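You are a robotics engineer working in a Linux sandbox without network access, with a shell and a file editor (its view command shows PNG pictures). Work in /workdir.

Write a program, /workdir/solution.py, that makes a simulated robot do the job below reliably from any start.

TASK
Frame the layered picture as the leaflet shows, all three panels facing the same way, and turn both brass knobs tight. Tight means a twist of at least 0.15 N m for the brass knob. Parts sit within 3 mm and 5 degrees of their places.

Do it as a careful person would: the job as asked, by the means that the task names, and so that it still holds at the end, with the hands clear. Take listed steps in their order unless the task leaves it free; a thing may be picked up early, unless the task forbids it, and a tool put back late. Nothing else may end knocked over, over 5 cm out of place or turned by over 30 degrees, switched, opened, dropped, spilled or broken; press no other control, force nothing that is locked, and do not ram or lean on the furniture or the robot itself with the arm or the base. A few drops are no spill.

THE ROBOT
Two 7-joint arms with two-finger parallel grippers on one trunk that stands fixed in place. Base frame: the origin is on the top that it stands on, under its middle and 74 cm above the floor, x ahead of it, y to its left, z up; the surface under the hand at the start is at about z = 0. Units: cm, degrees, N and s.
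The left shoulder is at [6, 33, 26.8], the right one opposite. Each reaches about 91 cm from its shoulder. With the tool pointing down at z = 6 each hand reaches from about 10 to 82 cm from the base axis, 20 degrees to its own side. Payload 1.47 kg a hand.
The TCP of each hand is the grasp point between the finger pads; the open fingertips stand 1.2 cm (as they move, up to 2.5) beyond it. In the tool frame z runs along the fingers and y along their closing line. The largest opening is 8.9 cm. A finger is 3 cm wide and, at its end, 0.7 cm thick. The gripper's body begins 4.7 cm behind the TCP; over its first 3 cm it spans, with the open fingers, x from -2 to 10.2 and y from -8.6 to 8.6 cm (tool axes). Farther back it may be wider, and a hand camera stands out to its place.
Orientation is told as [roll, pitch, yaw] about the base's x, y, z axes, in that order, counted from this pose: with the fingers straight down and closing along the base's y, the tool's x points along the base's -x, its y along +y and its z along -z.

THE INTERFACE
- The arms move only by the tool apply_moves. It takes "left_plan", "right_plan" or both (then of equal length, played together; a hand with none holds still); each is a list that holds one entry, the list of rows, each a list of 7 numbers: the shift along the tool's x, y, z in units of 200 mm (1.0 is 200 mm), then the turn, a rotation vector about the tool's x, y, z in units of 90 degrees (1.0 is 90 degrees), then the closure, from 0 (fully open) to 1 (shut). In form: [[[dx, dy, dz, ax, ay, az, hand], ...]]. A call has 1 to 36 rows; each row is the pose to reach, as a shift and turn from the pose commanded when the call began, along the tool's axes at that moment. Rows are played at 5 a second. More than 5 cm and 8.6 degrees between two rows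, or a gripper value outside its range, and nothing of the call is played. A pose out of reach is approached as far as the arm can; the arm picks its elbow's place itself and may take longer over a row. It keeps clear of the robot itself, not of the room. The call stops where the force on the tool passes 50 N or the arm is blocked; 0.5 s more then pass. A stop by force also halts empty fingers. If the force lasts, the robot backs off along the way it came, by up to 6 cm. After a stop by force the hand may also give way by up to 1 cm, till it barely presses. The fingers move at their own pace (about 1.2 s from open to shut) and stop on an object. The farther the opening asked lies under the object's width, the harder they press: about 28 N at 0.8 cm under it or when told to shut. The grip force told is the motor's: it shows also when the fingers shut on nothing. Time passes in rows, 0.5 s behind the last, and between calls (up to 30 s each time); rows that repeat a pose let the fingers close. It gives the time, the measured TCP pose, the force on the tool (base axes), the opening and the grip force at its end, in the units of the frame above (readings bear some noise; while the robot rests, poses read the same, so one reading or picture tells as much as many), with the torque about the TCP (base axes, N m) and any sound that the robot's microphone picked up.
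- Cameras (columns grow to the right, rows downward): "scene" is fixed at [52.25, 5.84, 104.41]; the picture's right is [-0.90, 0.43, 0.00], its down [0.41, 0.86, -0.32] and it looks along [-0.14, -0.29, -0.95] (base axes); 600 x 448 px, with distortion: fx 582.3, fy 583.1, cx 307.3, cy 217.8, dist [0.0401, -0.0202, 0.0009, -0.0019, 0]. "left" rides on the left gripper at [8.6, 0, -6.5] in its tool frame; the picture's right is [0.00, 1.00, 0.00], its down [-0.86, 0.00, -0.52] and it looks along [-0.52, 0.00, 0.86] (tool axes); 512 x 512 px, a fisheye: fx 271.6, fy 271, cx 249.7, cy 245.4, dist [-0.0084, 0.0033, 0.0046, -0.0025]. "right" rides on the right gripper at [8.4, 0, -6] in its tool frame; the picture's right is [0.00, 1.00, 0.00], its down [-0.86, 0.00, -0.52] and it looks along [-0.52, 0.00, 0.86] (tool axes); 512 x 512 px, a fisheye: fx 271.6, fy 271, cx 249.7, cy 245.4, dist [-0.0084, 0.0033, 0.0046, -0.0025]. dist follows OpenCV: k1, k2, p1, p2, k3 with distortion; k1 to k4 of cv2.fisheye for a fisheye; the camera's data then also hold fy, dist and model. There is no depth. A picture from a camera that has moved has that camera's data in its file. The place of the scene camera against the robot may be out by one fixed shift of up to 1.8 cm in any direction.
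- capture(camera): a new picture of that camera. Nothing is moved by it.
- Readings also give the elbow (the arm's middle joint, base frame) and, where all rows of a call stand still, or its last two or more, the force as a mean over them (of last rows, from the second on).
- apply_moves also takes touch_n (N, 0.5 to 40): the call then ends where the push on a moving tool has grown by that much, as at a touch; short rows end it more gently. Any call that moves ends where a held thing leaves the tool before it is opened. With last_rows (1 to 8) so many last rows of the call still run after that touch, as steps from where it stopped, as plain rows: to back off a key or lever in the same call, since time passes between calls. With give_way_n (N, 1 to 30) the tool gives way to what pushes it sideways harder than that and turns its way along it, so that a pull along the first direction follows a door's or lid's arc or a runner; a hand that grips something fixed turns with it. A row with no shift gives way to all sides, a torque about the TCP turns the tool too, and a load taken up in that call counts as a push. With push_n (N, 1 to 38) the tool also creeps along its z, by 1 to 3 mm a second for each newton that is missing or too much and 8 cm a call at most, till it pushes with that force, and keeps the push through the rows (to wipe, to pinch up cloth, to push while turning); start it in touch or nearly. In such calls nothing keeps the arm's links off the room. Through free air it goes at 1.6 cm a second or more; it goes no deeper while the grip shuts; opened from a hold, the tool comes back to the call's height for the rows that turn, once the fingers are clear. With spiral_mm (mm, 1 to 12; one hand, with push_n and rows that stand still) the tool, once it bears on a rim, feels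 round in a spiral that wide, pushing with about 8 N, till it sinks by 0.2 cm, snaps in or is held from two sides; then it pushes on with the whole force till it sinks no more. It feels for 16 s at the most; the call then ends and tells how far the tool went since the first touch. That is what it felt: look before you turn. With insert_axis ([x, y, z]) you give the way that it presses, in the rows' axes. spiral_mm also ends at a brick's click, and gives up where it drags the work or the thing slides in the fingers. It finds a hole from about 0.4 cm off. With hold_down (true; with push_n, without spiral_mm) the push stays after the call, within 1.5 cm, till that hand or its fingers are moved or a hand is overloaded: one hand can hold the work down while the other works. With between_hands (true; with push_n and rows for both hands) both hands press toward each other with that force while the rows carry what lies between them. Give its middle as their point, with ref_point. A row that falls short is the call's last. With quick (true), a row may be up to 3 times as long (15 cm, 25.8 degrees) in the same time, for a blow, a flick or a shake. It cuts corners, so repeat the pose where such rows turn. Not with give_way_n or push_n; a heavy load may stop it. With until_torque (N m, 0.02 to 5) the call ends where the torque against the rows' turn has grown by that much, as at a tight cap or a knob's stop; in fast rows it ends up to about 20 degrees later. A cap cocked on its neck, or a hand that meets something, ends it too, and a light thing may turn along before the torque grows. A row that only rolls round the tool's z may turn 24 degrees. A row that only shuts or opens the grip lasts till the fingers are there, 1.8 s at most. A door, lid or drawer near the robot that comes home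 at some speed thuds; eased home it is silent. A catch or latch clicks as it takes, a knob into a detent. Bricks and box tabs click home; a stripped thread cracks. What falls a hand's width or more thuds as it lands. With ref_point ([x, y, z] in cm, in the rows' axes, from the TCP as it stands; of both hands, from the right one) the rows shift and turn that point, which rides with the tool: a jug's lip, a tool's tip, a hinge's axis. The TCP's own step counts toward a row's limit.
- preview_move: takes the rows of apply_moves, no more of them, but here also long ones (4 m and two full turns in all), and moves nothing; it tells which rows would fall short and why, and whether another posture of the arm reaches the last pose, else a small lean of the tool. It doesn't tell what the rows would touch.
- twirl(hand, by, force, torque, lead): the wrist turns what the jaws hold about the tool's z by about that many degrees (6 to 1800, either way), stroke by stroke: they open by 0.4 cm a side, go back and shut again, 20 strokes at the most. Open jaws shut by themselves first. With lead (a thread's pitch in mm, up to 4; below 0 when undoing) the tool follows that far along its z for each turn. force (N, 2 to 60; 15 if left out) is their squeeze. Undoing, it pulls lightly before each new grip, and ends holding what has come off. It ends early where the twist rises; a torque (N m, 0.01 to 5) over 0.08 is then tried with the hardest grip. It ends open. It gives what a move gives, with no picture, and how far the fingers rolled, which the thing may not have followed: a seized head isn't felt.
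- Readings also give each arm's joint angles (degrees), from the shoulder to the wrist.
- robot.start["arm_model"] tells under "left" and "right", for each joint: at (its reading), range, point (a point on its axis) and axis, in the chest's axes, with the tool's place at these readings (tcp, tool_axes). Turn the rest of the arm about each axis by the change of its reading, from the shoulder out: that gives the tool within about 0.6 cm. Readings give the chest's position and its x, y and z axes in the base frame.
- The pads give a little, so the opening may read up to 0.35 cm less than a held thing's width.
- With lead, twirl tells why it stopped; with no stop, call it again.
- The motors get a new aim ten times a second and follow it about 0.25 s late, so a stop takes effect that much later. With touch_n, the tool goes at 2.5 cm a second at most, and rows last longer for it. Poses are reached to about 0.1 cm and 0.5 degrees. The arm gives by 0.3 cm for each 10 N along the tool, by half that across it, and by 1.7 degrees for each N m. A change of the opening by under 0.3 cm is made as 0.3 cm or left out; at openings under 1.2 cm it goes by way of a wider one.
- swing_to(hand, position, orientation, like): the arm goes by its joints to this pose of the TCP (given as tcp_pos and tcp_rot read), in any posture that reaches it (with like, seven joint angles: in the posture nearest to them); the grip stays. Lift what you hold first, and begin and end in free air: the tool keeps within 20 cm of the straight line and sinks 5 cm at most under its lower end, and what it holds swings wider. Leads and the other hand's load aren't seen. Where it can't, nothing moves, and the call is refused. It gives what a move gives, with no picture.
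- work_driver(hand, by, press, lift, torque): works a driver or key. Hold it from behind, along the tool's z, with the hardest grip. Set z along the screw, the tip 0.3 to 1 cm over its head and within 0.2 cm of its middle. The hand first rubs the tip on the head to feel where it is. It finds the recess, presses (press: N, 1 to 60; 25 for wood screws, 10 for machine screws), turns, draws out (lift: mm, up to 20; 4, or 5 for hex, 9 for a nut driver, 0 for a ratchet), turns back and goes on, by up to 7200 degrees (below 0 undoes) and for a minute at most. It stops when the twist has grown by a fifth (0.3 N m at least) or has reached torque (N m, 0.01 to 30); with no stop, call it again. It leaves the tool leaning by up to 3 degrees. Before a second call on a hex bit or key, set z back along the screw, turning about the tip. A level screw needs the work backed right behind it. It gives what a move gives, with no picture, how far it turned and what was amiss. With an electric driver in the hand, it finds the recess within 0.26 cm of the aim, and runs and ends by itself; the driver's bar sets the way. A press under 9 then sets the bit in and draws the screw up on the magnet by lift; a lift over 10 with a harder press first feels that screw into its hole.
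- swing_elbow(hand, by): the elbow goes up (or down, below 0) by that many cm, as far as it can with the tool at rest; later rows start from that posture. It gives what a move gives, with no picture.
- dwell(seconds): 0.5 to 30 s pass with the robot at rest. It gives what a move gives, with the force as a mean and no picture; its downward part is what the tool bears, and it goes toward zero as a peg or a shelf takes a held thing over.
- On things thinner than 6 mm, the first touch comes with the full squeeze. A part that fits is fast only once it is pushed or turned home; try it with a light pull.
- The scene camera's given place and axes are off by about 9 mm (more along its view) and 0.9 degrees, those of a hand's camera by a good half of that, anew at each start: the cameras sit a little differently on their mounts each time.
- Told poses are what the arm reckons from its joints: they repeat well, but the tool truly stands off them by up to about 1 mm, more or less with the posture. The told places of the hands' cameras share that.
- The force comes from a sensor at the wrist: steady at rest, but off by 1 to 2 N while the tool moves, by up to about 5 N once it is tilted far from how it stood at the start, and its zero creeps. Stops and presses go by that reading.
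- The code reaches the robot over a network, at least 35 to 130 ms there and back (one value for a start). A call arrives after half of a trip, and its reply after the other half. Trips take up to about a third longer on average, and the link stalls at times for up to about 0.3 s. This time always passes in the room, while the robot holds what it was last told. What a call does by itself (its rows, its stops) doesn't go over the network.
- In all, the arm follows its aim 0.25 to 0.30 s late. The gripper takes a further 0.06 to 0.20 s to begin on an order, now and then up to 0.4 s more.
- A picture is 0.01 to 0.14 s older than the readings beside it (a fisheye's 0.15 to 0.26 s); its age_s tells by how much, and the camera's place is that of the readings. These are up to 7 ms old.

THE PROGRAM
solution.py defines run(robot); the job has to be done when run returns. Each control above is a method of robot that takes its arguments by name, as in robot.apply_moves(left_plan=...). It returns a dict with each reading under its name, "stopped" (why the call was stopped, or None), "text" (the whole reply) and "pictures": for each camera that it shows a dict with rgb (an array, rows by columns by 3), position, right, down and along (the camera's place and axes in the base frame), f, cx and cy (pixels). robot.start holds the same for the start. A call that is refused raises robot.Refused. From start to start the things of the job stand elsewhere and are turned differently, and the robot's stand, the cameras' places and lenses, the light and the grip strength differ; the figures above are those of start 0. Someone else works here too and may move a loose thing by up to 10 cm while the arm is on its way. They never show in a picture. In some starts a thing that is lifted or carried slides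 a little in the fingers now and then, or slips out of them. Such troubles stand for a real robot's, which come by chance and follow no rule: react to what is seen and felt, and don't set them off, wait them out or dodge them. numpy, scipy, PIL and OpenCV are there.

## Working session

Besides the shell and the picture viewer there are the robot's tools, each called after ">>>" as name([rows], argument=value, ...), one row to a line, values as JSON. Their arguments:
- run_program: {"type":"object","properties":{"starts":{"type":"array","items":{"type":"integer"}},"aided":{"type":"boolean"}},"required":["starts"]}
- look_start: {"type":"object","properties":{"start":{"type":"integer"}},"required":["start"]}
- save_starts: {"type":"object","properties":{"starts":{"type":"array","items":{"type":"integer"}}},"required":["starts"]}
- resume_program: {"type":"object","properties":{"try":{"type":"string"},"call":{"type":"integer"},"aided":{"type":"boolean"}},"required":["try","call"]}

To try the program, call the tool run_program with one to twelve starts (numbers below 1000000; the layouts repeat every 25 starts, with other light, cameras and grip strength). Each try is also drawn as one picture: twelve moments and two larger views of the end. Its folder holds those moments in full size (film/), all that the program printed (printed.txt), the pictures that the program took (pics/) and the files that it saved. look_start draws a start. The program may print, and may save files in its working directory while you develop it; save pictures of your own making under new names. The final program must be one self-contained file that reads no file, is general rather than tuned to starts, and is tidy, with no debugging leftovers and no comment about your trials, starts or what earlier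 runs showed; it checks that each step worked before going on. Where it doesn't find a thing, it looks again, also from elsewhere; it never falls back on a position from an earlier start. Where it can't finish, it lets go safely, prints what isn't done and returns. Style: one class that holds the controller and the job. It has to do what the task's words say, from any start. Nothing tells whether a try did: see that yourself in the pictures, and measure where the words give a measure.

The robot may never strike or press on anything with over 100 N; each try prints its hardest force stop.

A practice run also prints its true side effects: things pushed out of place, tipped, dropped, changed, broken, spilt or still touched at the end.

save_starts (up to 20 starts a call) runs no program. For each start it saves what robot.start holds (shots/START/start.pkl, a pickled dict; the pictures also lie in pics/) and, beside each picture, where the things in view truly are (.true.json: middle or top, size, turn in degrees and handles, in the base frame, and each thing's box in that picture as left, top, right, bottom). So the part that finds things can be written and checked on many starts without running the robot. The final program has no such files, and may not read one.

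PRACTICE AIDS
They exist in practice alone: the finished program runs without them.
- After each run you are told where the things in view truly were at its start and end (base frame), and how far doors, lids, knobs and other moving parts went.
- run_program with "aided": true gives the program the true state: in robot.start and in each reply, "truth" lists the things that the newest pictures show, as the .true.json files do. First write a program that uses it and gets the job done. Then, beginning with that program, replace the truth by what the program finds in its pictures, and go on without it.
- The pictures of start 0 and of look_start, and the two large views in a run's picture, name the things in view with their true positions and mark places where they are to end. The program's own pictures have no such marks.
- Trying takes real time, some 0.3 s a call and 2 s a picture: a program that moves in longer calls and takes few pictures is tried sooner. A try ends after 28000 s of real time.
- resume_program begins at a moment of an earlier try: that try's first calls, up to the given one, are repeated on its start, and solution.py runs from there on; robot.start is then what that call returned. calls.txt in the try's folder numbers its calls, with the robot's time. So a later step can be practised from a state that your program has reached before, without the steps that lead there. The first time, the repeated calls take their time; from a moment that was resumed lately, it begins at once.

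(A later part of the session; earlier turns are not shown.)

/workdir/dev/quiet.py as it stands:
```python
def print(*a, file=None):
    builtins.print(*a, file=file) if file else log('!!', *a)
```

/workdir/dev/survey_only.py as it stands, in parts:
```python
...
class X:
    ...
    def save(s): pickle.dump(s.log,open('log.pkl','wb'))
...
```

>>> run_program(starts=[950,952,954,956,962,967,969,970,973,974])

```text
start 950: the program ran to its end; ended at 920 s after 581 calls; force stops 0; side effects: none; picture: runs/044_start950/film.png
truly, at the start (base frame, cm): picture plinth middle [35.4, -14.7, 1.4], turned -124.0 degrees; frame post middle [15.5, 3.6, 9.4], turned 129.0 degrees; frame post middle [12.0, -13.9, 8.3], turned 135.0 degrees; frame rail middle [27.0, 7.3, 1.6], turned 125.0 degrees; meadow panel middle [59.0, -37.1, 3.7], turned 115.0 degrees; hills panel middle [63.8, -34.9, 5.4], turned 115.0 degrees; sky panel middle [54.3, -39.3, 7.2], turned 115.0 degrees; brass knob middle [14.0, 11.7, 2.0], turned 13.0 degrees; brass knob middle [8.8, 8.5, 2.0], turned 171.0 degrees; leaflet middle [36.6, -56.1, 13.3], turned 135.0 degrees; panel rack middle [59.0, -37.1, 1.2], turned 115.0 degrees; moulding board middle [23.6, 4.6, 1.3], turned 129.0 degrees
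truly, at the end (base frame, cm): picture plinth middle [35.3, -14.7, 1.4], turned -124.0 degrees; frame post middle [30.1, -22.6, 9.6], turned -124.0 degrees; frame post middle [40.6, -6.8, 9.6], turned 56.0 degrees; frame rail middle [35.3, -14.6, 16.1], turned 56.0 degrees; meadow panel middle [36.5, -15.5, 5.5], turned 56.0 degrees; hills panel middle [35.4, -14.7, 7.2], turned 56.0 degrees; sky panel middle [34.2, -13.9, 9.0], turned 56.0 degrees; brass knob middle [30.0, -22.7, 18.1], turned 79.0 degrees; brass knob middle [40.7, -6.7, 18.1], turned 178.0 degrees; leaflet middle [36.6, -56.1, 13.3], turned 135.0 degrees
Trying again: the hills has slid in the fingers.
The picture is framed and both knobs are tight.

start 952: the program ran to its end; ended at 1017 s after 622 calls; force stops 0; side effects: none; picture: runs/044_start952/film.png
truly, at the start (base frame, cm): picture plinth middle [35.2, -38.6, 1.4], turned 8.0 degrees; frame post middle [46.0, -57.5, 1.5], turned -28.0 degrees; frame post middle [53.0, -53.6, 9.1], turned 16.0 degrees; frame rail middle [64.0, -77.2, 1.6], turned 158.0 degrees; meadow panel middle [17.0, -21.4, 3.7], turned -41.0 degrees; hills panel middle [13.7, -25.4, 5.4], turned -41.0 degrees; sky panel middle [20.4, -17.5, 7.2], turned -41.0 degrees; brass knob middle [55.4, -63.8, 2.0], turned -23.0 degrees; brass knob middle [68.6, -71.6, 2.0], turned 92.0 degrees; leaflet middle [44.7, -3.6, 13.3], turned -39.0 degrees; panel rack middle [17.0, -21.4, 1.2], turned -41.0 degrees; moulding board middle [58.5, -64.5, 1.3], turned -28.0 degrees
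truly, at the end (base frame, cm): picture plinth middle [35.2, -38.6, 1.4], turned 8.0 degrees; frame post middle [25.9, -40.0, 9.6], turned -172.0 degrees; frame post middle [44.6, -37.2, 9.6], turned 8.0 degrees; frame rail middle [35.2, -38.6, 16.1], turned 8.0 degrees; meadow panel middle [35.4, -40.0, 5.5], turned 9.0 degrees; hills panel middle [35.2, -38.6, 7.2], turned 9.0 degrees; sky panel middle [35.0, -37.2, 9.0], turned 9.0 degrees; brass knob middle [25.7, -40.0, 18.1], turned 96.0 degrees; brass knob middle [44.8, -37.2, 18.1], turned 128.0 degrees
Trying again: no free way was found for the right arm.
The picture is framed and both knobs are tight.

start 954: the program ran to its end; ended at 1082 s after 663 calls; force stops 0; side effects: none; picture: runs/044_start954/film.png
truly, at the start (base frame, cm): picture plinth middle [39.4, -35.4, 1.4], turned 165.0 degrees; frame post middle [67.8, -69.1, 1.8], turned 116.0 degrees; frame post middle [51.2, -52.3, 1.8], turned -45.0 degrees; frame rail middle [46.0, -71.0, 1.5], turned 128.0 degrees; meadow panel middle [17.0, -21.5, 3.7], turned -43.0 degrees; hills panel middle [13.5, -25.3, 5.4], turned -43.0 degrees; sky panel middle [20.6, -17.7, 7.2], turned -43.0 degrees; brass knob middle [45.8, -58.8, 2.0], turned 124.0 degrees; brass knob middle [55.5, -60.1, 2.0], turned -46.0 degrees; leaflet middle [44.3, -6.7, 13.3], turned -44.0 degrees; moulding board middle [56.5, -64.7, 1.3], turned -45.0 degrees; panel rack middle [17.0, -21.5, 1.2], turned -43.0 degrees
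truly, at the end (base frame, cm): picture plinth middle [39.4, -35.4, 1.4], turned 165.0 degrees; frame post middle [30.2, -33.0, 9.6], turned 165.0 degrees; frame post middle [48.6, -37.8, 9.6], turned -15.0 degrees; frame rail middle [39.3, -35.4, 16.1], turned 165.0 degrees; hills panel middle [39.4, -35.4, 7.2], turned 165.0 degrees; sky panel middle [39.0, -36.8, 9.0], turned 166.0 degrees; brass knob middle [30.0, -33.0, 18.1], turned -121.0 degrees; brass knob middle [48.7, -37.9, 18.1], turned 8.0 degrees
Trying again: the knob was not grasped.
The picture is framed and both knobs are tight.

start 956: the program ran to its end; ended at 1114 s after 735 calls; force stops 0; side effects: none; picture: runs/044_start956/film.png
truly, at the start (base frame, cm): picture plinth middle [38.6, -16.2, 1.4], turned 50.0 degrees; frame post middle [16.5, 5.4, 9.1], turned 16.0 degrees; frame post middle [7.8, -15.0, 1.0], turned -107.0 degrees; frame rail middle [29.3, 6.2, 1.6], turned -38.0 degrees; meadow panel middle [58.6, -40.0, 3.7], turned 136.0 degrees; hills panel middle [62.2, -36.3, 5.4], turned 136.0 degrees; sky panel middle [55.0, -43.7, 7.2], turned 136.0 degrees; brass knob middle [9.6, 8.1, 2.0], turned -30.0 degrees; brass knob middle [33.6, -6.6, 1.2], turned 16.0 degrees; leaflet middle [35.1, -53.0, 13.3], turned 133.0 degrees; moulding board middle [21.7, 2.8, 1.3], turned 137.0 degrees; panel rack middle [58.6, -40.0, 1.2], turned 136.0 degrees
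truly, at the end (base frame, cm): picture plinth middle [38.6, -16.2, 1.4], turned 50.0 degrees; frame post middle [32.5, -23.4, 9.6], turned -130.0 degrees; frame post middle [44.8, -8.9, 9.6], turned 49.0 degrees; frame rail middle [38.6, -16.2, 16.1], turned -130.0 degrees; meadow panel middle [39.7, -17.1, 5.5], turned 50.0 degrees; hills panel middle [38.6, -16.2, 7.2], turned 50.0 degrees; sky panel middle [37.6, -15.3, 9.0], turned 50.0 degrees; brass knob middle [44.9, -8.8, 18.1], turned -96.0 degrees; brass knob middle [32.4, -23.6, 18.1], turned -24.0 degrees; leaflet middle [35.1, -53.0, 13.3], turned 133.0 degrees
Trying again: no free way was found for the right arm.
Trying again: no free way was found for the right arm.
Trying again: no free way was found for the right arm.
The picture is framed and both knobs are tight.

start 962: the program ran to its end; ended at 999 s after 621 calls; force stops 0; side effects: none; picture: runs/044_start962/film.png
truly, at the start (base frame, cm): picture plinth middle [38.6, -42.5, 1.4], turned 129.0 degrees; frame post middle [73.0, -64.7, 1.8], turned -135.0 degrees; frame post middle [63.0, -51.8, 8.3], turned 61.0 degrees; frame rail middle [50.8, -74.9, 1.5], turned 114.0 degrees; meadow panel middle [15.7, -22.4, 3.7], turned -46.0 degrees; hills panel middle [12.0, -26.0, 5.4], turned -46.0 degrees; sky panel middle [19.5, -18.8, 7.2], turned -46.0 degrees; brass knob middle [68.0, -69.2, 2.0], turned -11.0 degrees; brass knob middle [56.7, -67.0, 2.0], turned 52.0 degrees; leaflet middle [46.4, -8.9, 13.3], turned -48.0 degrees; moulding board middle [57.3, -65.1, 1.3], turned -45.0 degrees
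truly, at the end (base frame, cm): picture plinth middle [38.6, -42.5, 1.4], turned 129.0 degrees; frame post middle [32.5, -35.2, 9.6], turned 129.0 degrees; frame post middle [44.6, -49.8, 9.6], turned -51.0 degrees; frame rail middle [38.7, -42.5, 16.1], turned -50.0 degrees; meadow panel middle [37.5, -43.4, 5.5], turned -50.0 degrees; hills panel middle [38.6, -42.5, 7.2], turned -50.0 degrees; sky panel middle [39.7, -41.6, 9.0], turned -50.0 degrees; brass knob middle [32.4, -35.1, 18.1], turned 127.0 degrees; brass knob middle [44.7, -50.0, 18.1], turned 6.0 degrees
The picture is framed and both knobs are tight.

start 967: the program ran to its end; ended at 1038 s after 636 calls; force stops 0; side effects: none; picture: runs/044_start967/film.png
truly, at the start (base frame, cm): picture plinth middle [37.9, -42.1, 1.4], turned 136.0 degrees; frame post middle [69.4, -70.0, 1.8], turned 109.0 degrees; frame post middle [63.8, -51.3, 8.3], turned 16.0 degrees; frame rail middle [53.0, -77.1, 1.6], turned -9.0 degrees; meadow panel middle [18.1, -23.2, 3.7], turned -37.0 degrees; hills panel middle [14.9, -27.4, 5.4], turned -37.0 degrees; sky panel middle [21.2, -19.1, 7.2], turned -37.0 degrees; brass knob middle [46.5, -62.7, 2.0], turned -52.0 degrees; brass knob middle [49.6, -57.1, 2.0], turned 134.0 degrees; leaflet middle [47.7, -7.4, 13.3], turned -26.0 degrees; panel rack middle [18.1, -23.2, 1.2], turned -37.0 degrees
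truly, at the end (base frame, cm): picture plinth middle [37.9, -42.1, 1.4], turned 136.0 degrees; frame post middle [31.0, -35.6, 9.6], turned 136.0 degrees; frame post middle [44.8, -48.6, 9.6], turned -44.0 degrees; frame rail middle [37.9, -42.1, 16.1], turned -43.0 degrees; hills panel middle [38.0, -42.1, 7.2], turned 137.0 degrees; sky panel middle [37.0, -43.1, 9.0], turned 137.0 degrees; brass knob middle [45.0, -48.8, 18.1], turned -122.0 degrees; brass knob middle [30.9, -35.4, 18.1], turned -171.0 degrees
The picture is framed and both knobs are tight.

start 969: the program ran to its end; ended at 1078 s after 680 calls; force stops 0; side effects: none; picture: runs/044_start969/film.png
truly, at the start (base frame, cm): picture plinth middle [41.3, -48.1, 1.4], turned 31.0 degrees; frame post middle [69.4, -66.6, 1.8], turned 157.0 degrees; frame post middle [68.3, -43.5, 1.0], turned 32.0 degrees; frame rail middle [51.2, -70.5, 1.6], turned -42.0 degrees; meadow panel middle [16.4, -20.8, 3.7], turned -52.0 degrees; hills panel middle [12.3, -24.1, 5.4], turned -52.0 degrees; sky panel middle [20.5, -17.6, 7.2], turned -52.0 degrees; brass knob middle [61.0, -67.4, 2.0], turned -116.0 degrees; brass knob middle [67.1, -75.2, 1.2], turned -131.0 degrees; leaflet middle [48.6, -7.8, 13.3], turned -45.0 degrees; moulding board middle [56.2, -64.9, 1.3], turned -42.0 degrees
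truly, at the end (base frame, cm): picture plinth middle [41.3, -48.1, 1.4], turned 31.0 degrees; frame post middle [33.2, -53.1, 9.6], turned -149.0 degrees; frame post middle [49.4, -43.2, 9.6], turned 31.0 degrees; frame rail middle [41.4, -48.2, 16.1], turned 32.0 degrees; meadow panel middle [42.1, -49.3, 5.5], turned 31.0 degrees; hills panel middle [41.3, -48.1, 7.2], turned 32.0 degrees; sky panel middle [40.6, -46.9, 9.0], turned 32.0 degrees; brass knob middle [33.0, -53.2, 18.1], turned 133.0 degrees; brass knob middle [49.6, -43.1, 18.1], turned -160.0 degrees
The picture is framed and both knobs are tight.

start 970: the program ran to its end; ended at 1175 s after 734 calls; force stops 0; side effects: none; picture: runs/044_start970/film.png
truly, at the start (base frame, cm): picture plinth middle [38.8, -27.1, 1.4], turned 110.0 degrees; frame post middle [16.5, -2.4, 3.6], turned -40.0 degrees; frame post middle [9.1, -7.2, 8.3], turned -53.0 degrees; frame rail middle [29.8, 6.7, 1.6], turned 133.0 degrees; meadow panel middle [62.9, -40.8, 3.7], turned 138.0 degrees; hills panel middle [66.4, -36.9, 5.4], turned 138.0 degrees; sky panel middle [59.4, -44.7, 7.2], turned 138.0 degrees; brass knob middle [5.4, 5.0, 1.2], turned 2.0 degrees; brass knob middle [26.6, -4.2, 2.0], turned 175.0 degrees; leaflet middle [30.4, -57.5, 13.3], turned 124.0 degrees; moulding board middle [24.3, 1.6, 1.3], turned 133.0 degrees; panel rack middle [62.9, -40.8, 1.2], turned 138.0 degrees
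truly, at the end (base frame, cm): picture plinth middle [38.8, -27.1, 1.4], turned 110.0 degrees; frame post middle [42.0, -36.0, 9.6], turned -71.0 degrees; frame post middle [35.6, -18.1, 9.6], turned 109.0 degrees; frame rail middle [38.8, -26.9, 16.1], turned -70.0 degrees; meadow panel middle [37.5, -27.5, 5.5], turned -70.0 degrees; hills panel middle [38.8, -27.0, 7.2], turned -70.0 degrees; sky panel middle [40.1, -26.6, 9.0], turned -70.0 degrees; brass knob middle [35.5, -17.9, 18.1], turned -163.0 degrees; brass knob middle [42.1, -36.2, 18.1], turned -125.0 degrees; leaflet middle [30.4, -57.5, 13.3], turned 124.0 degrees
Trying again: the fingers met something on their way to the knob.
The picture is framed and both knobs are tight.

start 973: the program ran to its end; ended at 1060 s after 692 calls; force stops 0; side effects: none; picture: runs/044_start973/film.png
truly, at the start (base frame, cm): picture plinth middle [42.9, -20.8, 1.4], turned -11.0 degrees; frame post middle [14.8, 0.7, 9.4], turned 138.0 degrees; frame post middle [28.1, -17.2, 3.2], turned -11.0 degrees; frame rail middle [21.7, 11.3, 1.6], turned 174.0 degrees; meadow panel middle [62.5, -41.7, 3.7], turned 109.0 degrees; hills panel middle [67.5, -40.0, 5.4], turned 109.0 degrees; sky panel middle [57.6, -43.4, 7.2], turned 109.0 degrees; brass knob middle [10.7, 3.3, 2.0], turned 159.0 degrees; brass knob middle [32.5, -0.3, 2.0], turned 162.0 degrees; leaflet middle [37.4, -56.6, 13.3], turned 138.0 degrees; moulding board middle [22.6, 3.0, 1.3], turned 138.0 degrees; panel rack middle [62.5, -41.7, 1.2], turned 109.0 degrees
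truly, at the end (base frame, cm): picture plinth middle [42.9, -20.8, 1.4], turned -11.0 degrees; frame post middle [52.1, -22.7, 9.6], turned -12.0 degrees; frame post middle [33.5, -19.0, 9.6], turned 168.0 degrees; frame rail middle [42.8, -21.0, 16.1], turned -11.0 degrees; meadow panel middle [43.2, -19.4, 5.5], turned 169.0 degrees; hills panel middle [42.9, -20.8, 7.2], turned 169.0 degrees; sky panel middle [42.6, -22.2, 9.0], turned 169.0 degrees; brass knob middle [52.3, -22.9, 18.1], turned -62.0 degrees; brass knob middle [33.3, -19.1, 18.1], turned 101.0 degrees; leaflet middle [37.4, -56.6, 13.3], turned 138.0 degrees
Trying again: the post could not be made out.
Trying again: the knob is no longer where it was.
The picture is framed and both knobs are tight.

start 974: the program ran to its end; ended at 1301 s after 792 calls; force stops 0; side effects: none; picture: runs/044_start974/film.png
truly, at the start (base frame, cm): picture plinth middle [35.5, -42.6, 1.4], turned 97.0 degrees; frame post middle [68.0, -70.3, 1.8], turned 157.0 degrees; frame post middle [65.7, -53.9, 8.3], turned 161.0 degrees; frame rail middle [48.1, -68.1, 1.6], turned -64.0 degrees; meadow panel middle [15.8, -20.5, 3.7], turned -54.0 degrees; hills panel middle [11.6, -23.6, 5.4], turned -54.0 degrees; sky panel middle [19.9, -17.5, 7.2], turned -54.0 degrees; brass knob middle [76.0, -67.8, 1.2], turned -70.0 degrees; brass knob middle [57.8, -62.4, 2.0], turned -60.0 degrees; leaflet middle [43.0, -8.6, 13.3], turned -57.0 degrees; moulding board middle [57.7, -64.6, 1.3], turned -40.0 degrees; panel rack middle [15.8, -20.5, 1.2], turned -54.0 degrees
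truly, at the end (base frame, cm): picture plinth middle [35.5, -42.6, 1.4], turned 97.0 degrees; frame post middle [34.4, -33.1, 9.6], turned 96.0 degrees; frame post middle [36.7, -52.0, 9.6], turned -83.0 degrees; frame rail middle [35.5, -42.6, 16.1], turned -83.0 degrees; meadow panel middle [34.2, -42.7, 5.5], turned -83.0 degrees; hills panel middle [35.5, -42.6, 7.2], turned -83.0 degrees; sky panel middle [36.9, -42.4, 9.0], turned -83.0 degrees; brass knob middle [36.7, -52.2, 18.1], turned 94.0 degrees; brass knob middle [34.4, -33.0, 18.1], turned 11.0 degrees
Trying again: the hills has slid in the fingers.
Trying again: the hills missed its grooves.
Trying again: the sky has slid in the fingers.
Trying again: the sky missed its grooves.
Trying again: the rail slipped out of the fingers.
The picture is framed and both knobs are tight.
```

```bash
cd /workdir && ls -la solution.py && python -c "import ast;ast.parse(open('solution.py').read());print('ok')" && wc -l solution.py && grep -nE "open\(|imwrite|truth|pickle|np\.save|np\.load" solution.py | head; ls runs | grep ^044; ls runs/044_start954 runs/044_start954/film; ls runs/044_start954/pics | tail -8; ls runs/044_start967/pics | tail -8; echo; cat runs/044_start954/printed.txt | tail -30; echo ----; cat runs/044_start967/printed.txt | tail -30
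```

```text
-rw-r--r-- 1 agent agent 115101 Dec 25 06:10 solution.py
ok
2100 solution.py
044_start950
044_start952
044_start954
044_start956
044_start962
044_start967
044_start969
044_start970
044_start973
044_start974
runs/044_start954:
calls.txt
film
film.png
pics
printed.txt
solution.py

runs/044_start954/film:
00_0s.png
01_34s.png
02_84s.png
03_140s.png
04_203s.png
05_254s.png
06_361s.png
07_460s.png
08_639s.png
09_879s.png
10_975s.png
11_1082s.png
603_right.json
603_right.png
606_right.json
606_right.png
707_right.json
707_right.png
712_right.json
712_right.png
574_right.json
574_right.png
577_right.json
577_right.png
683_right.json
683_right.png
687_right.json
687_right.png

Trying again: the knob was not grasped.
The picture is framed and both knobs are tight.
----
The picture is framed and both knobs are tight.
```

View /workdir/runs/044_start954/film.png

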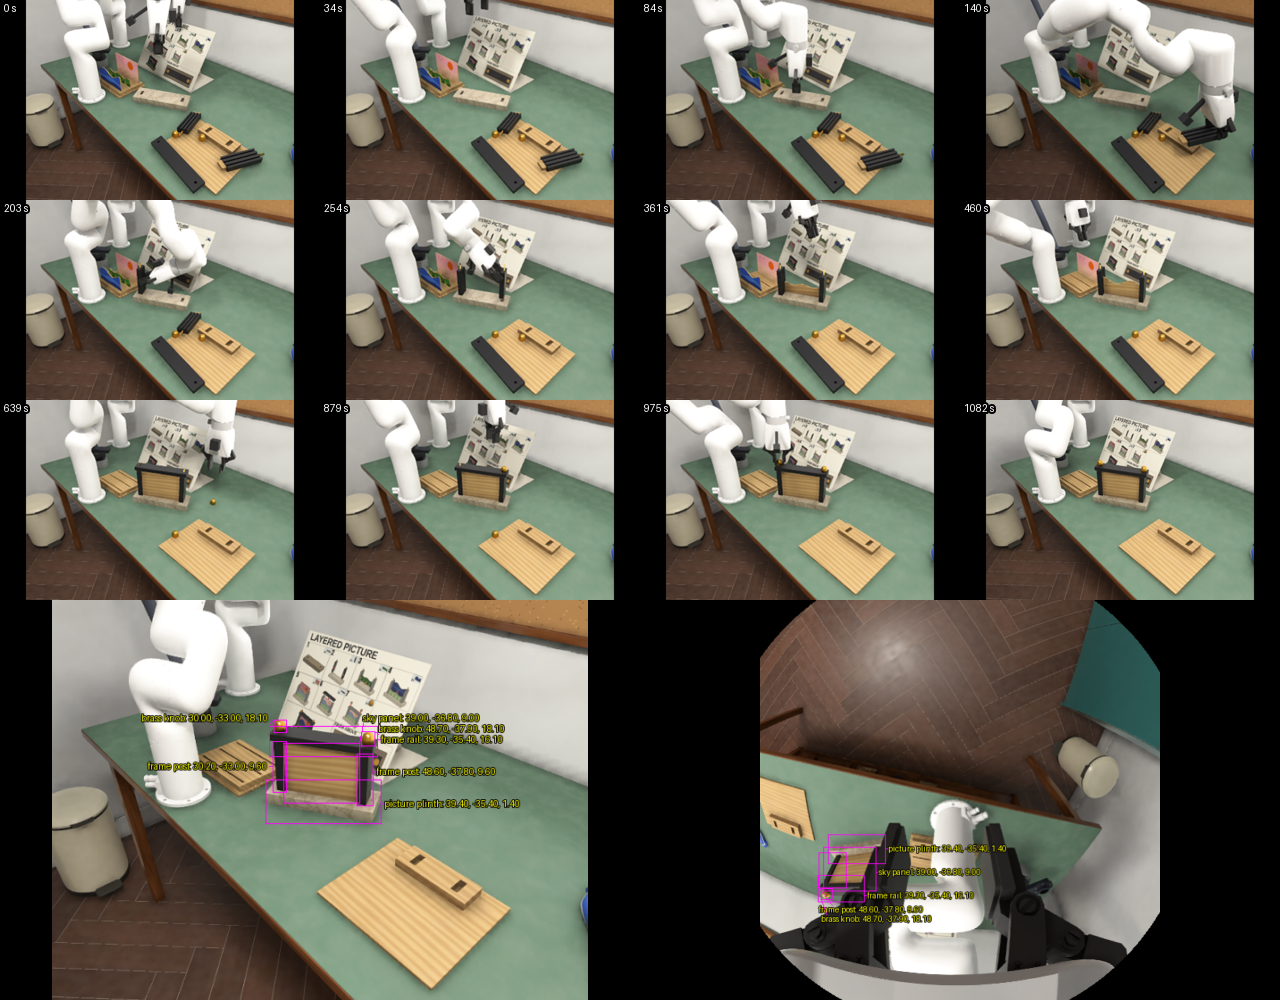

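View /workdir/runs/044_start967/film.png

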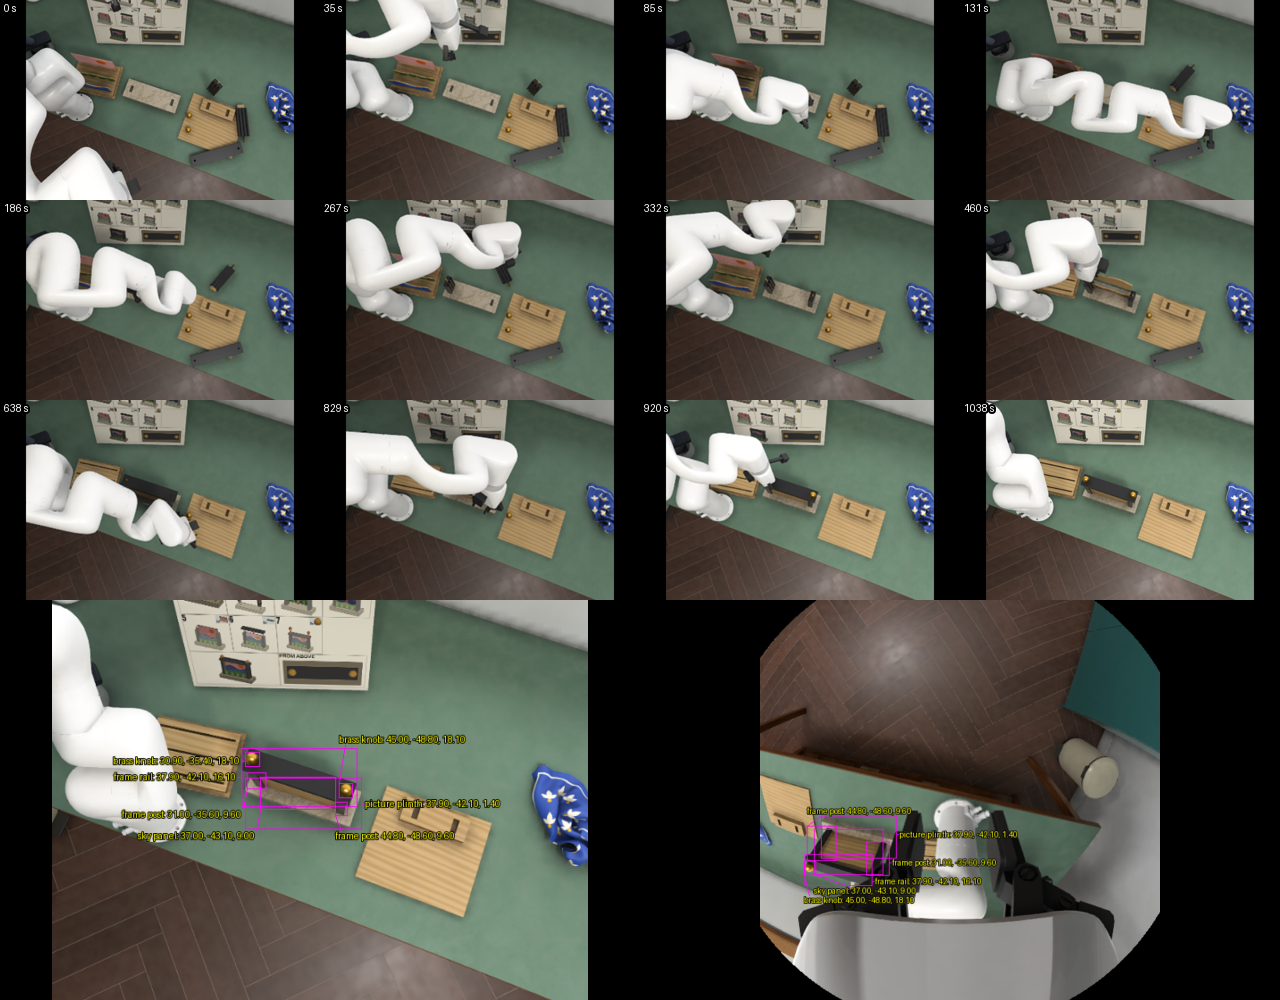

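```bash
cd /workdir && cmp solution.py runs/044_start954/solution.py && echo same-file; python - <<'E'
import glob,os
from PIL import Image,ImageDraw
for s in (954,967):
    fs=sorted(glob.glob(f'runs/044_start{s}/pics/*.png'))
    print(s,len(fs),[os.path.basename(f)[:-4] for f in fs])
    fs=[f for f in fs if int(os.path.basename(f)[:3])>=150]
    fs=fs[-48:]
    W=8;S=240
    im=Image.new('RGB',(W*S,((len(fs)+W-1)//W)*S))
    for i,f in enumerate(fs):
        t=Image.open(f).convert('RGB').resize((S,S));ImageDraw.Draw(t).text((3,3),os.path.basename(f),fill=(255,255,0))
        im.paste(t,((i%W)*S,(i//W)*S))
    im.save(f'/tmp/sheet{s}.png')
E
grep -n "def " solution.py | grep -i knob; awk '{print}' runs/044_start954/calls.txt | cut -c1-110 | sed -n '370,470p'
```

```text
same-file
954 87 ['000_left', '000_right', '000_scene', '006_right', '010_left', '013_left', '017_left', '020_right', '024_right', '028_right', '031_right', '035_right', '047_right', '050_right', '057_right', '062_right', '065_right', '069_right', '075_right', '088_right', '096_right', '100_right', '104_right', '116_right', '120_right', '137_right', '141_right', '144_right', '147_right', '152_right', '168_right', '172_right', '189_right', '192_right', '197_right', '202_right', '210_right', '228_right', '231_right', '244_right', '250_right', '255_right', '260_right', '266_right', '277_right', '280_right', '292_right', '295_right', '298_right', '301_right', '306_right', '316_right', '319_right', '331_right', '334_right', '337_right', '341_right', '345_right', '354_right', '357_right', '372_right', '375_right', '380_right', '385_right', '392_right', '401_right', '410_right', '416_right', '421_right', '431_right', '435_right', '438_right', '442_right', '447_right', '452_right', '457_right', '467_right',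 '470_right', '575_right', '580_right', '585_right', '589_right', '593_right', '603_right', '606_right', '707_right', '712_right']
967 83 ['000_left', '000_right', '000_scene', '006_right', '010_left', '013_left', '017_left', '020_right', '024_right', '028_right', '031_right', '035_right', '047_right', '051_right', '056_right', '062_right', '066_right', '069_right', '075_right', '087_right', '095_right', '099_right', '105_right', '117_right', '121_right', '134_right', '139_right', '144_right', '147_right', '151_right', '154_right', '158_right', '167_right', '175_right', '178_right', '182_right', '193_right', '197_right', '210_right', '213_right', '218_right', '224_right', '230_right', '248_right', '252_right', '264_right', '269_right', '274_right', '279_right', '288_right', '304_right', '307_right', '319_right', '323_right', '328_right', '332_right', '336_right', '342_right', '352_right', '356_right', '367_right', '371_right', '375_right', '379_right', '383_right', '393_right', '396_right', '406_right', '409_right', '413_right', '419_right', '424_right', '434_right', '437_right', '548_right', '551_right', '554_right', '559_right', '564_right', '574_right', '577_right', '683_right', '687_right']
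586:def knob_grasps():
627:def knob_spot(ground, tilt):
1465:    def knob_poses(self, views, _):
1988:    def tighten(self, knob, way):
370 649.0 s swing_to
371 650.2 s apply_moves
372 651.3 s dwell
373 651.4 s capture
374 652.3 s apply_moves
375 656.1 s apply_moves
376 657.5 s apply_moves
377 658.9 s apply_moves
378 660.3 s apply_moves
379 661.9 s apply_moves
380 662.8 s swing_to
381 663.8 s apply_moves
382 664.9 s dwell
383 665.0 s capture
384 666.2 s apply_moves
385 668.0 s swing_to
386 669.1 s dwell
387 669.2 s capture
388 670.9 s swing_to
389 672.0 s dwell
390 672.1 s capture
391 674.3 s swing_to
392 675.4 s dwell
393 675.5 s capture
394 677.4 s apply_moves
395 679.3 s swing_to
396 680.4 s apply_moves
397 681.5 s dwell
398 681.6 s capture
399 682.7 s apply_moves
400 685.1 s swing_to
401 686.2 s apply_moves
402 687.3 s dwell
403 687.4 s capture
404 689.2 s apply_moves
405 693.5 s swing_to
406 694.5 s apply_moves
407 695.6 s dwell
408 695.7 s capture
409 696.5 s apply_moves
410 700.3 s apply_moves
411 701.8 s apply_moves
412 702.8 s apply_moves
413 706.0 s apply_moves
414 708.1 s swing_to
415 709.1 s apply_moves
416 710.2 s dwell
417 710.3 s capture
418 711.8 s apply_moves
419 712.9 s dwell
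420 713.0 s capture
421 714.1 s apply_moves
422 715.3 s apply_moves
423 717.6 s apply_moves
424 718.4 s apply_moves
425 719.8 s apply_moves
426 721.2 s apply_moves
427 722.4 s apply_moves
428 724.4 s apply_moves
429 725.2 s apply_moves
430 727.0 s apply_moves
431 729.2 s apply_moves
432 730.6 s apply_moves
433 732.7 s apply_moves
434 733.6 s apply_moves
435 734.8 s apply_moves
436 737.8 s apply_moves
437 739.0 s apply_moves
438 741.0 s apply_moves
439 741.9 s apply_moves
440 743.6 s apply_moves
441 747.0 s apply_moves
442 749.0 s apply_moves
443 751.0 s apply_moves
444 751.8 s apply_moves
445 753.8 s apply_moves
446 756.4 s apply_moves
447 757.6 s apply_moves
448 759.6 s apply_moves
449 760.4 s apply_moves
450 762.2 s apply_moves
451 764.8 s apply_moves
452 766.0 s apply_moves
453 768.1 s apply_moves
454 769.0 s apply_moves
455 770.7 s apply_moves
456 773.3 s apply_moves
457 774.5 s apply_moves
458 776.8 s apply_moves
459 777.6 s apply_moves
460 779.3 s apply_moves
461 781.9 s apply_moves
462 783.4 s apply_moves
463 785.4 s apply_moves
464 786.2 s apply_moves
465 787.9 s apply_moves
466 790.6 s apply_moves
467 791.8 s apply_moves
468 793.8 s apply_moves
469 794.6 s apply_moves
470 796.0 s apply_moves
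```

View /tmp/sheet954.png

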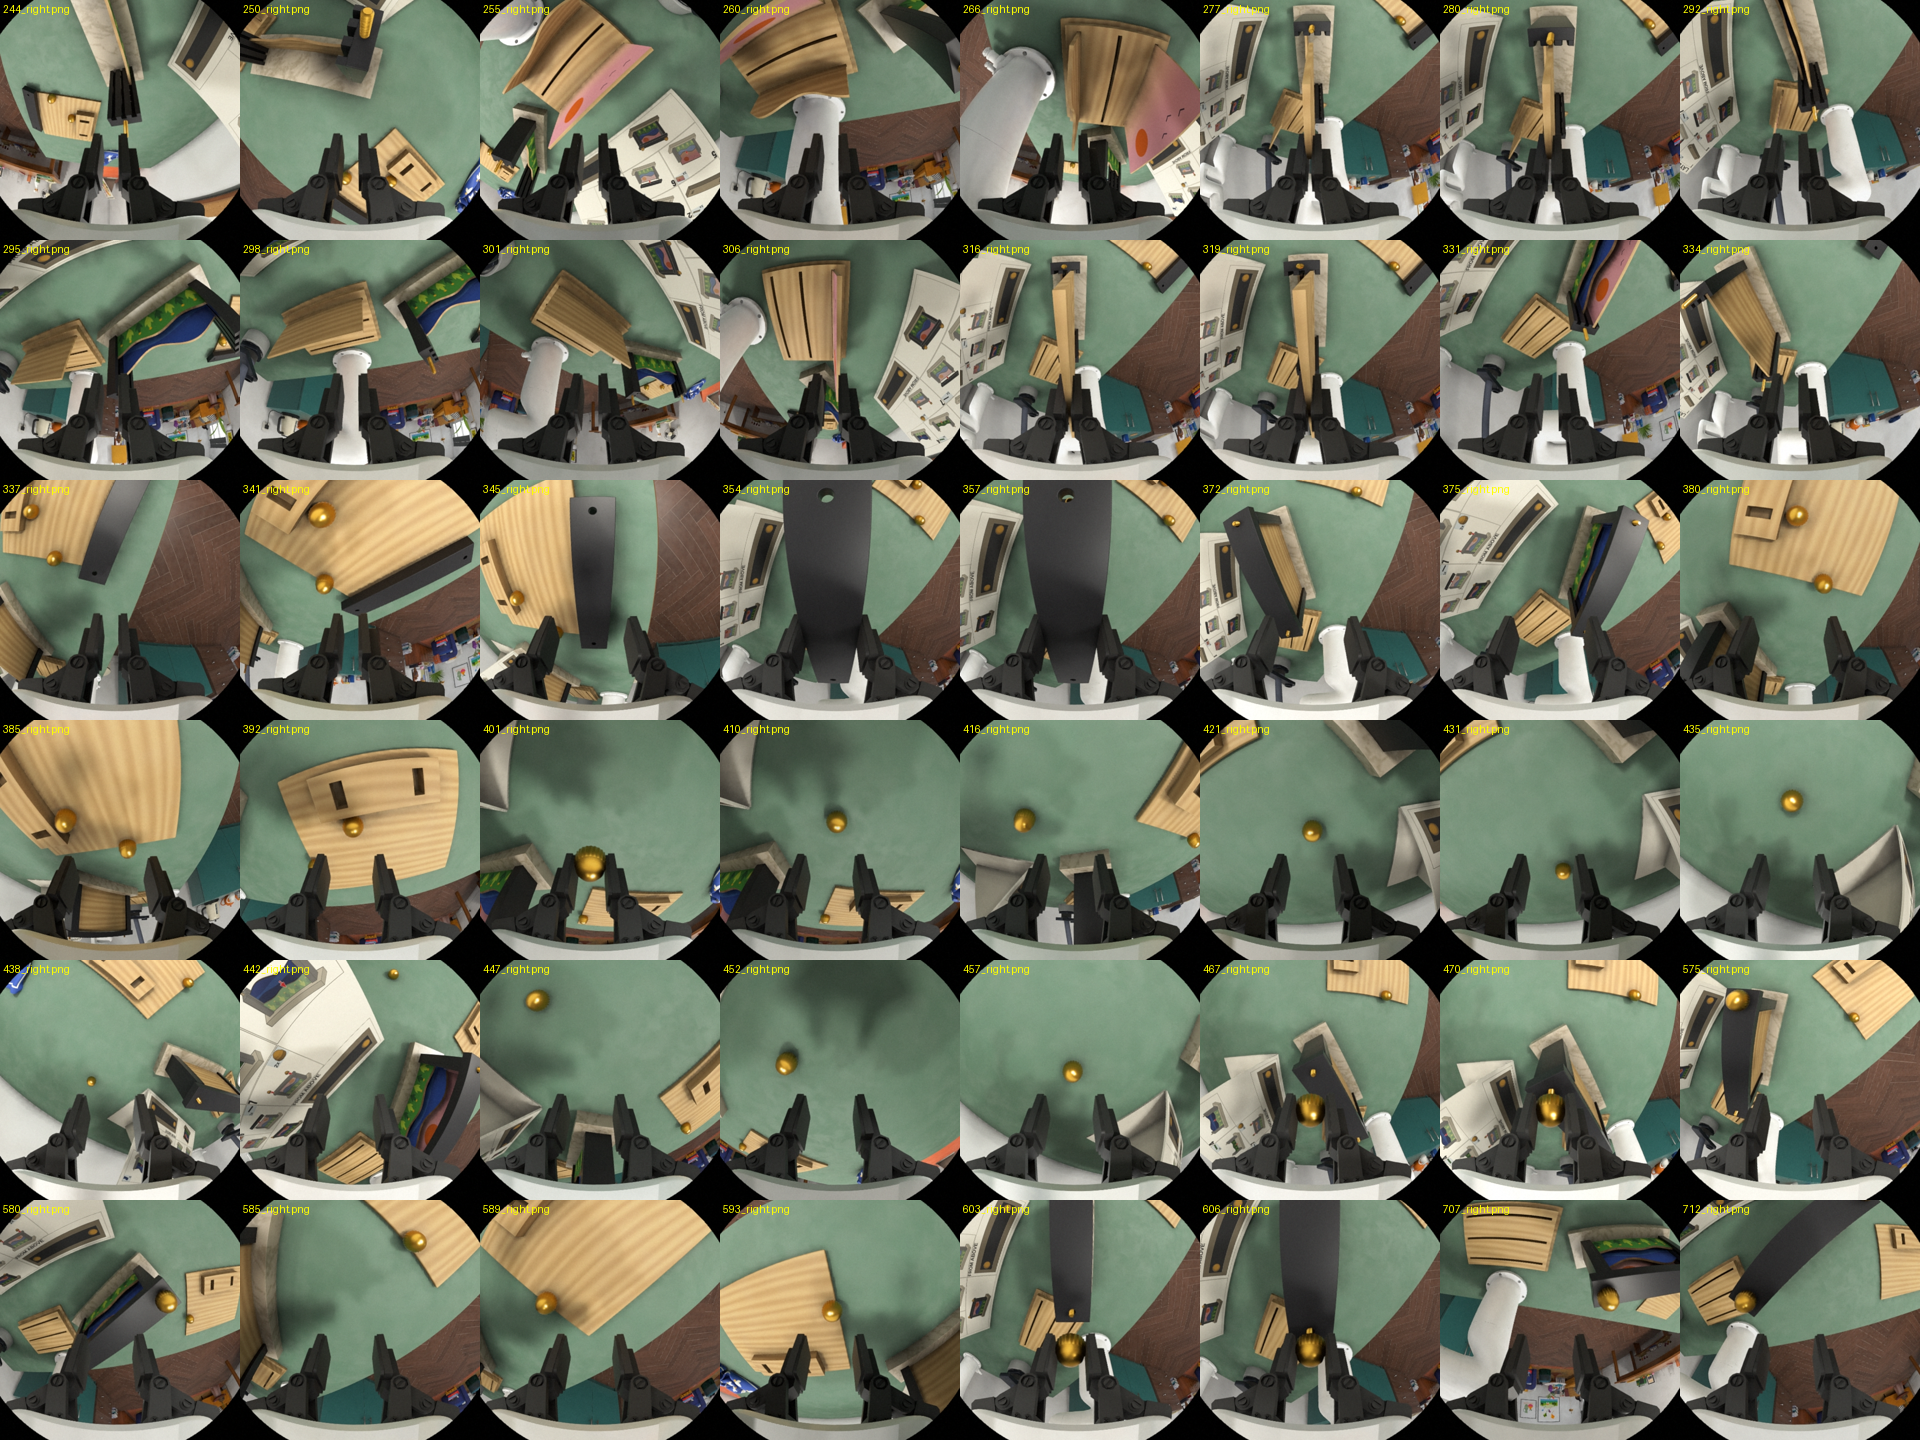

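View /tmp/sheet967.png

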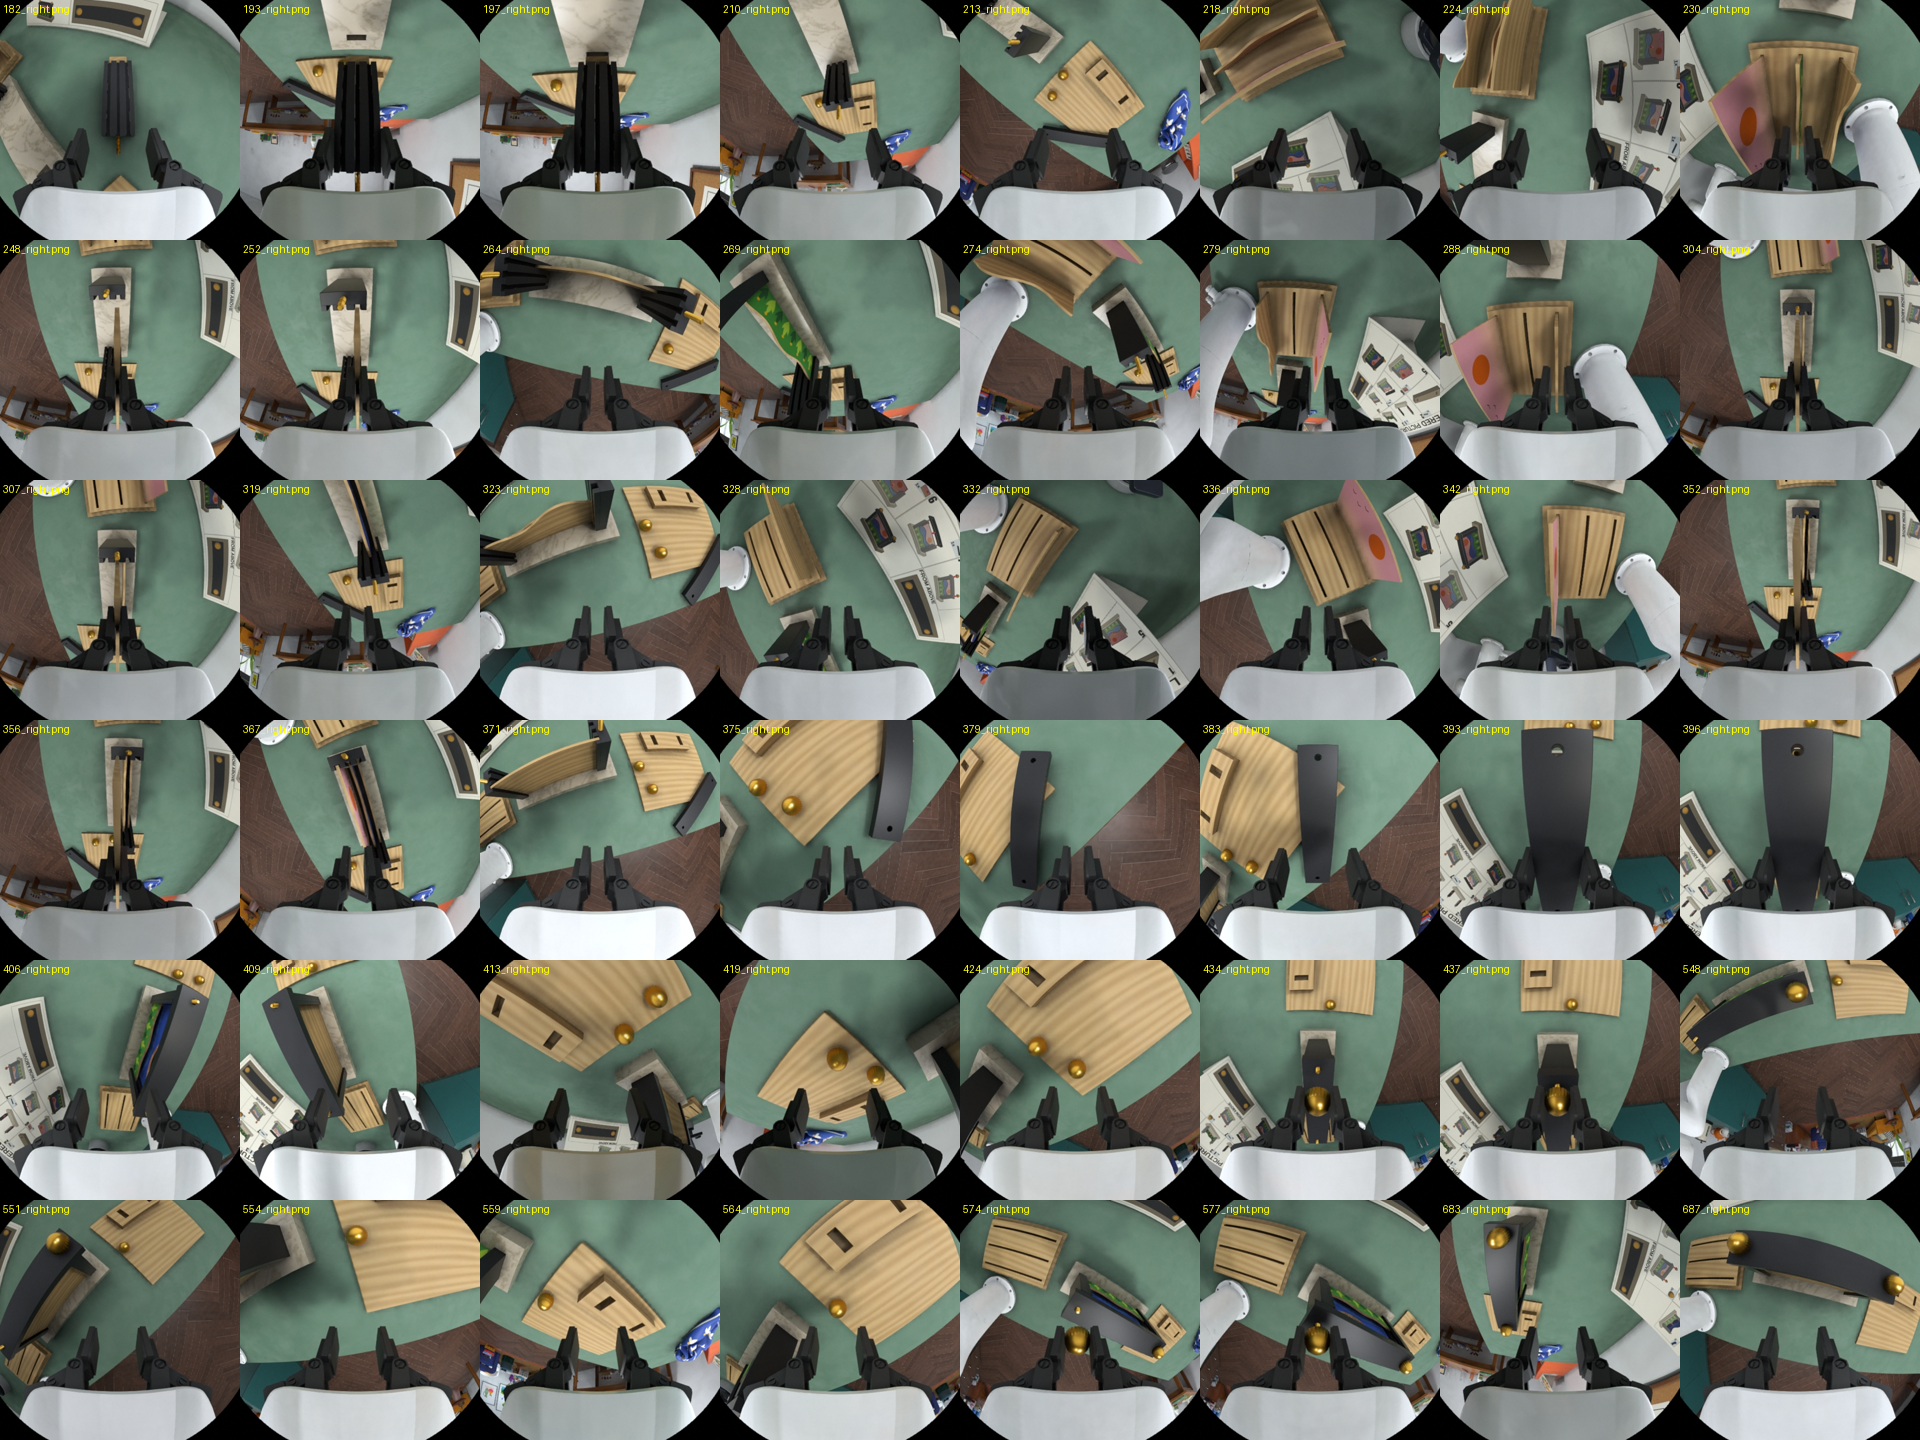

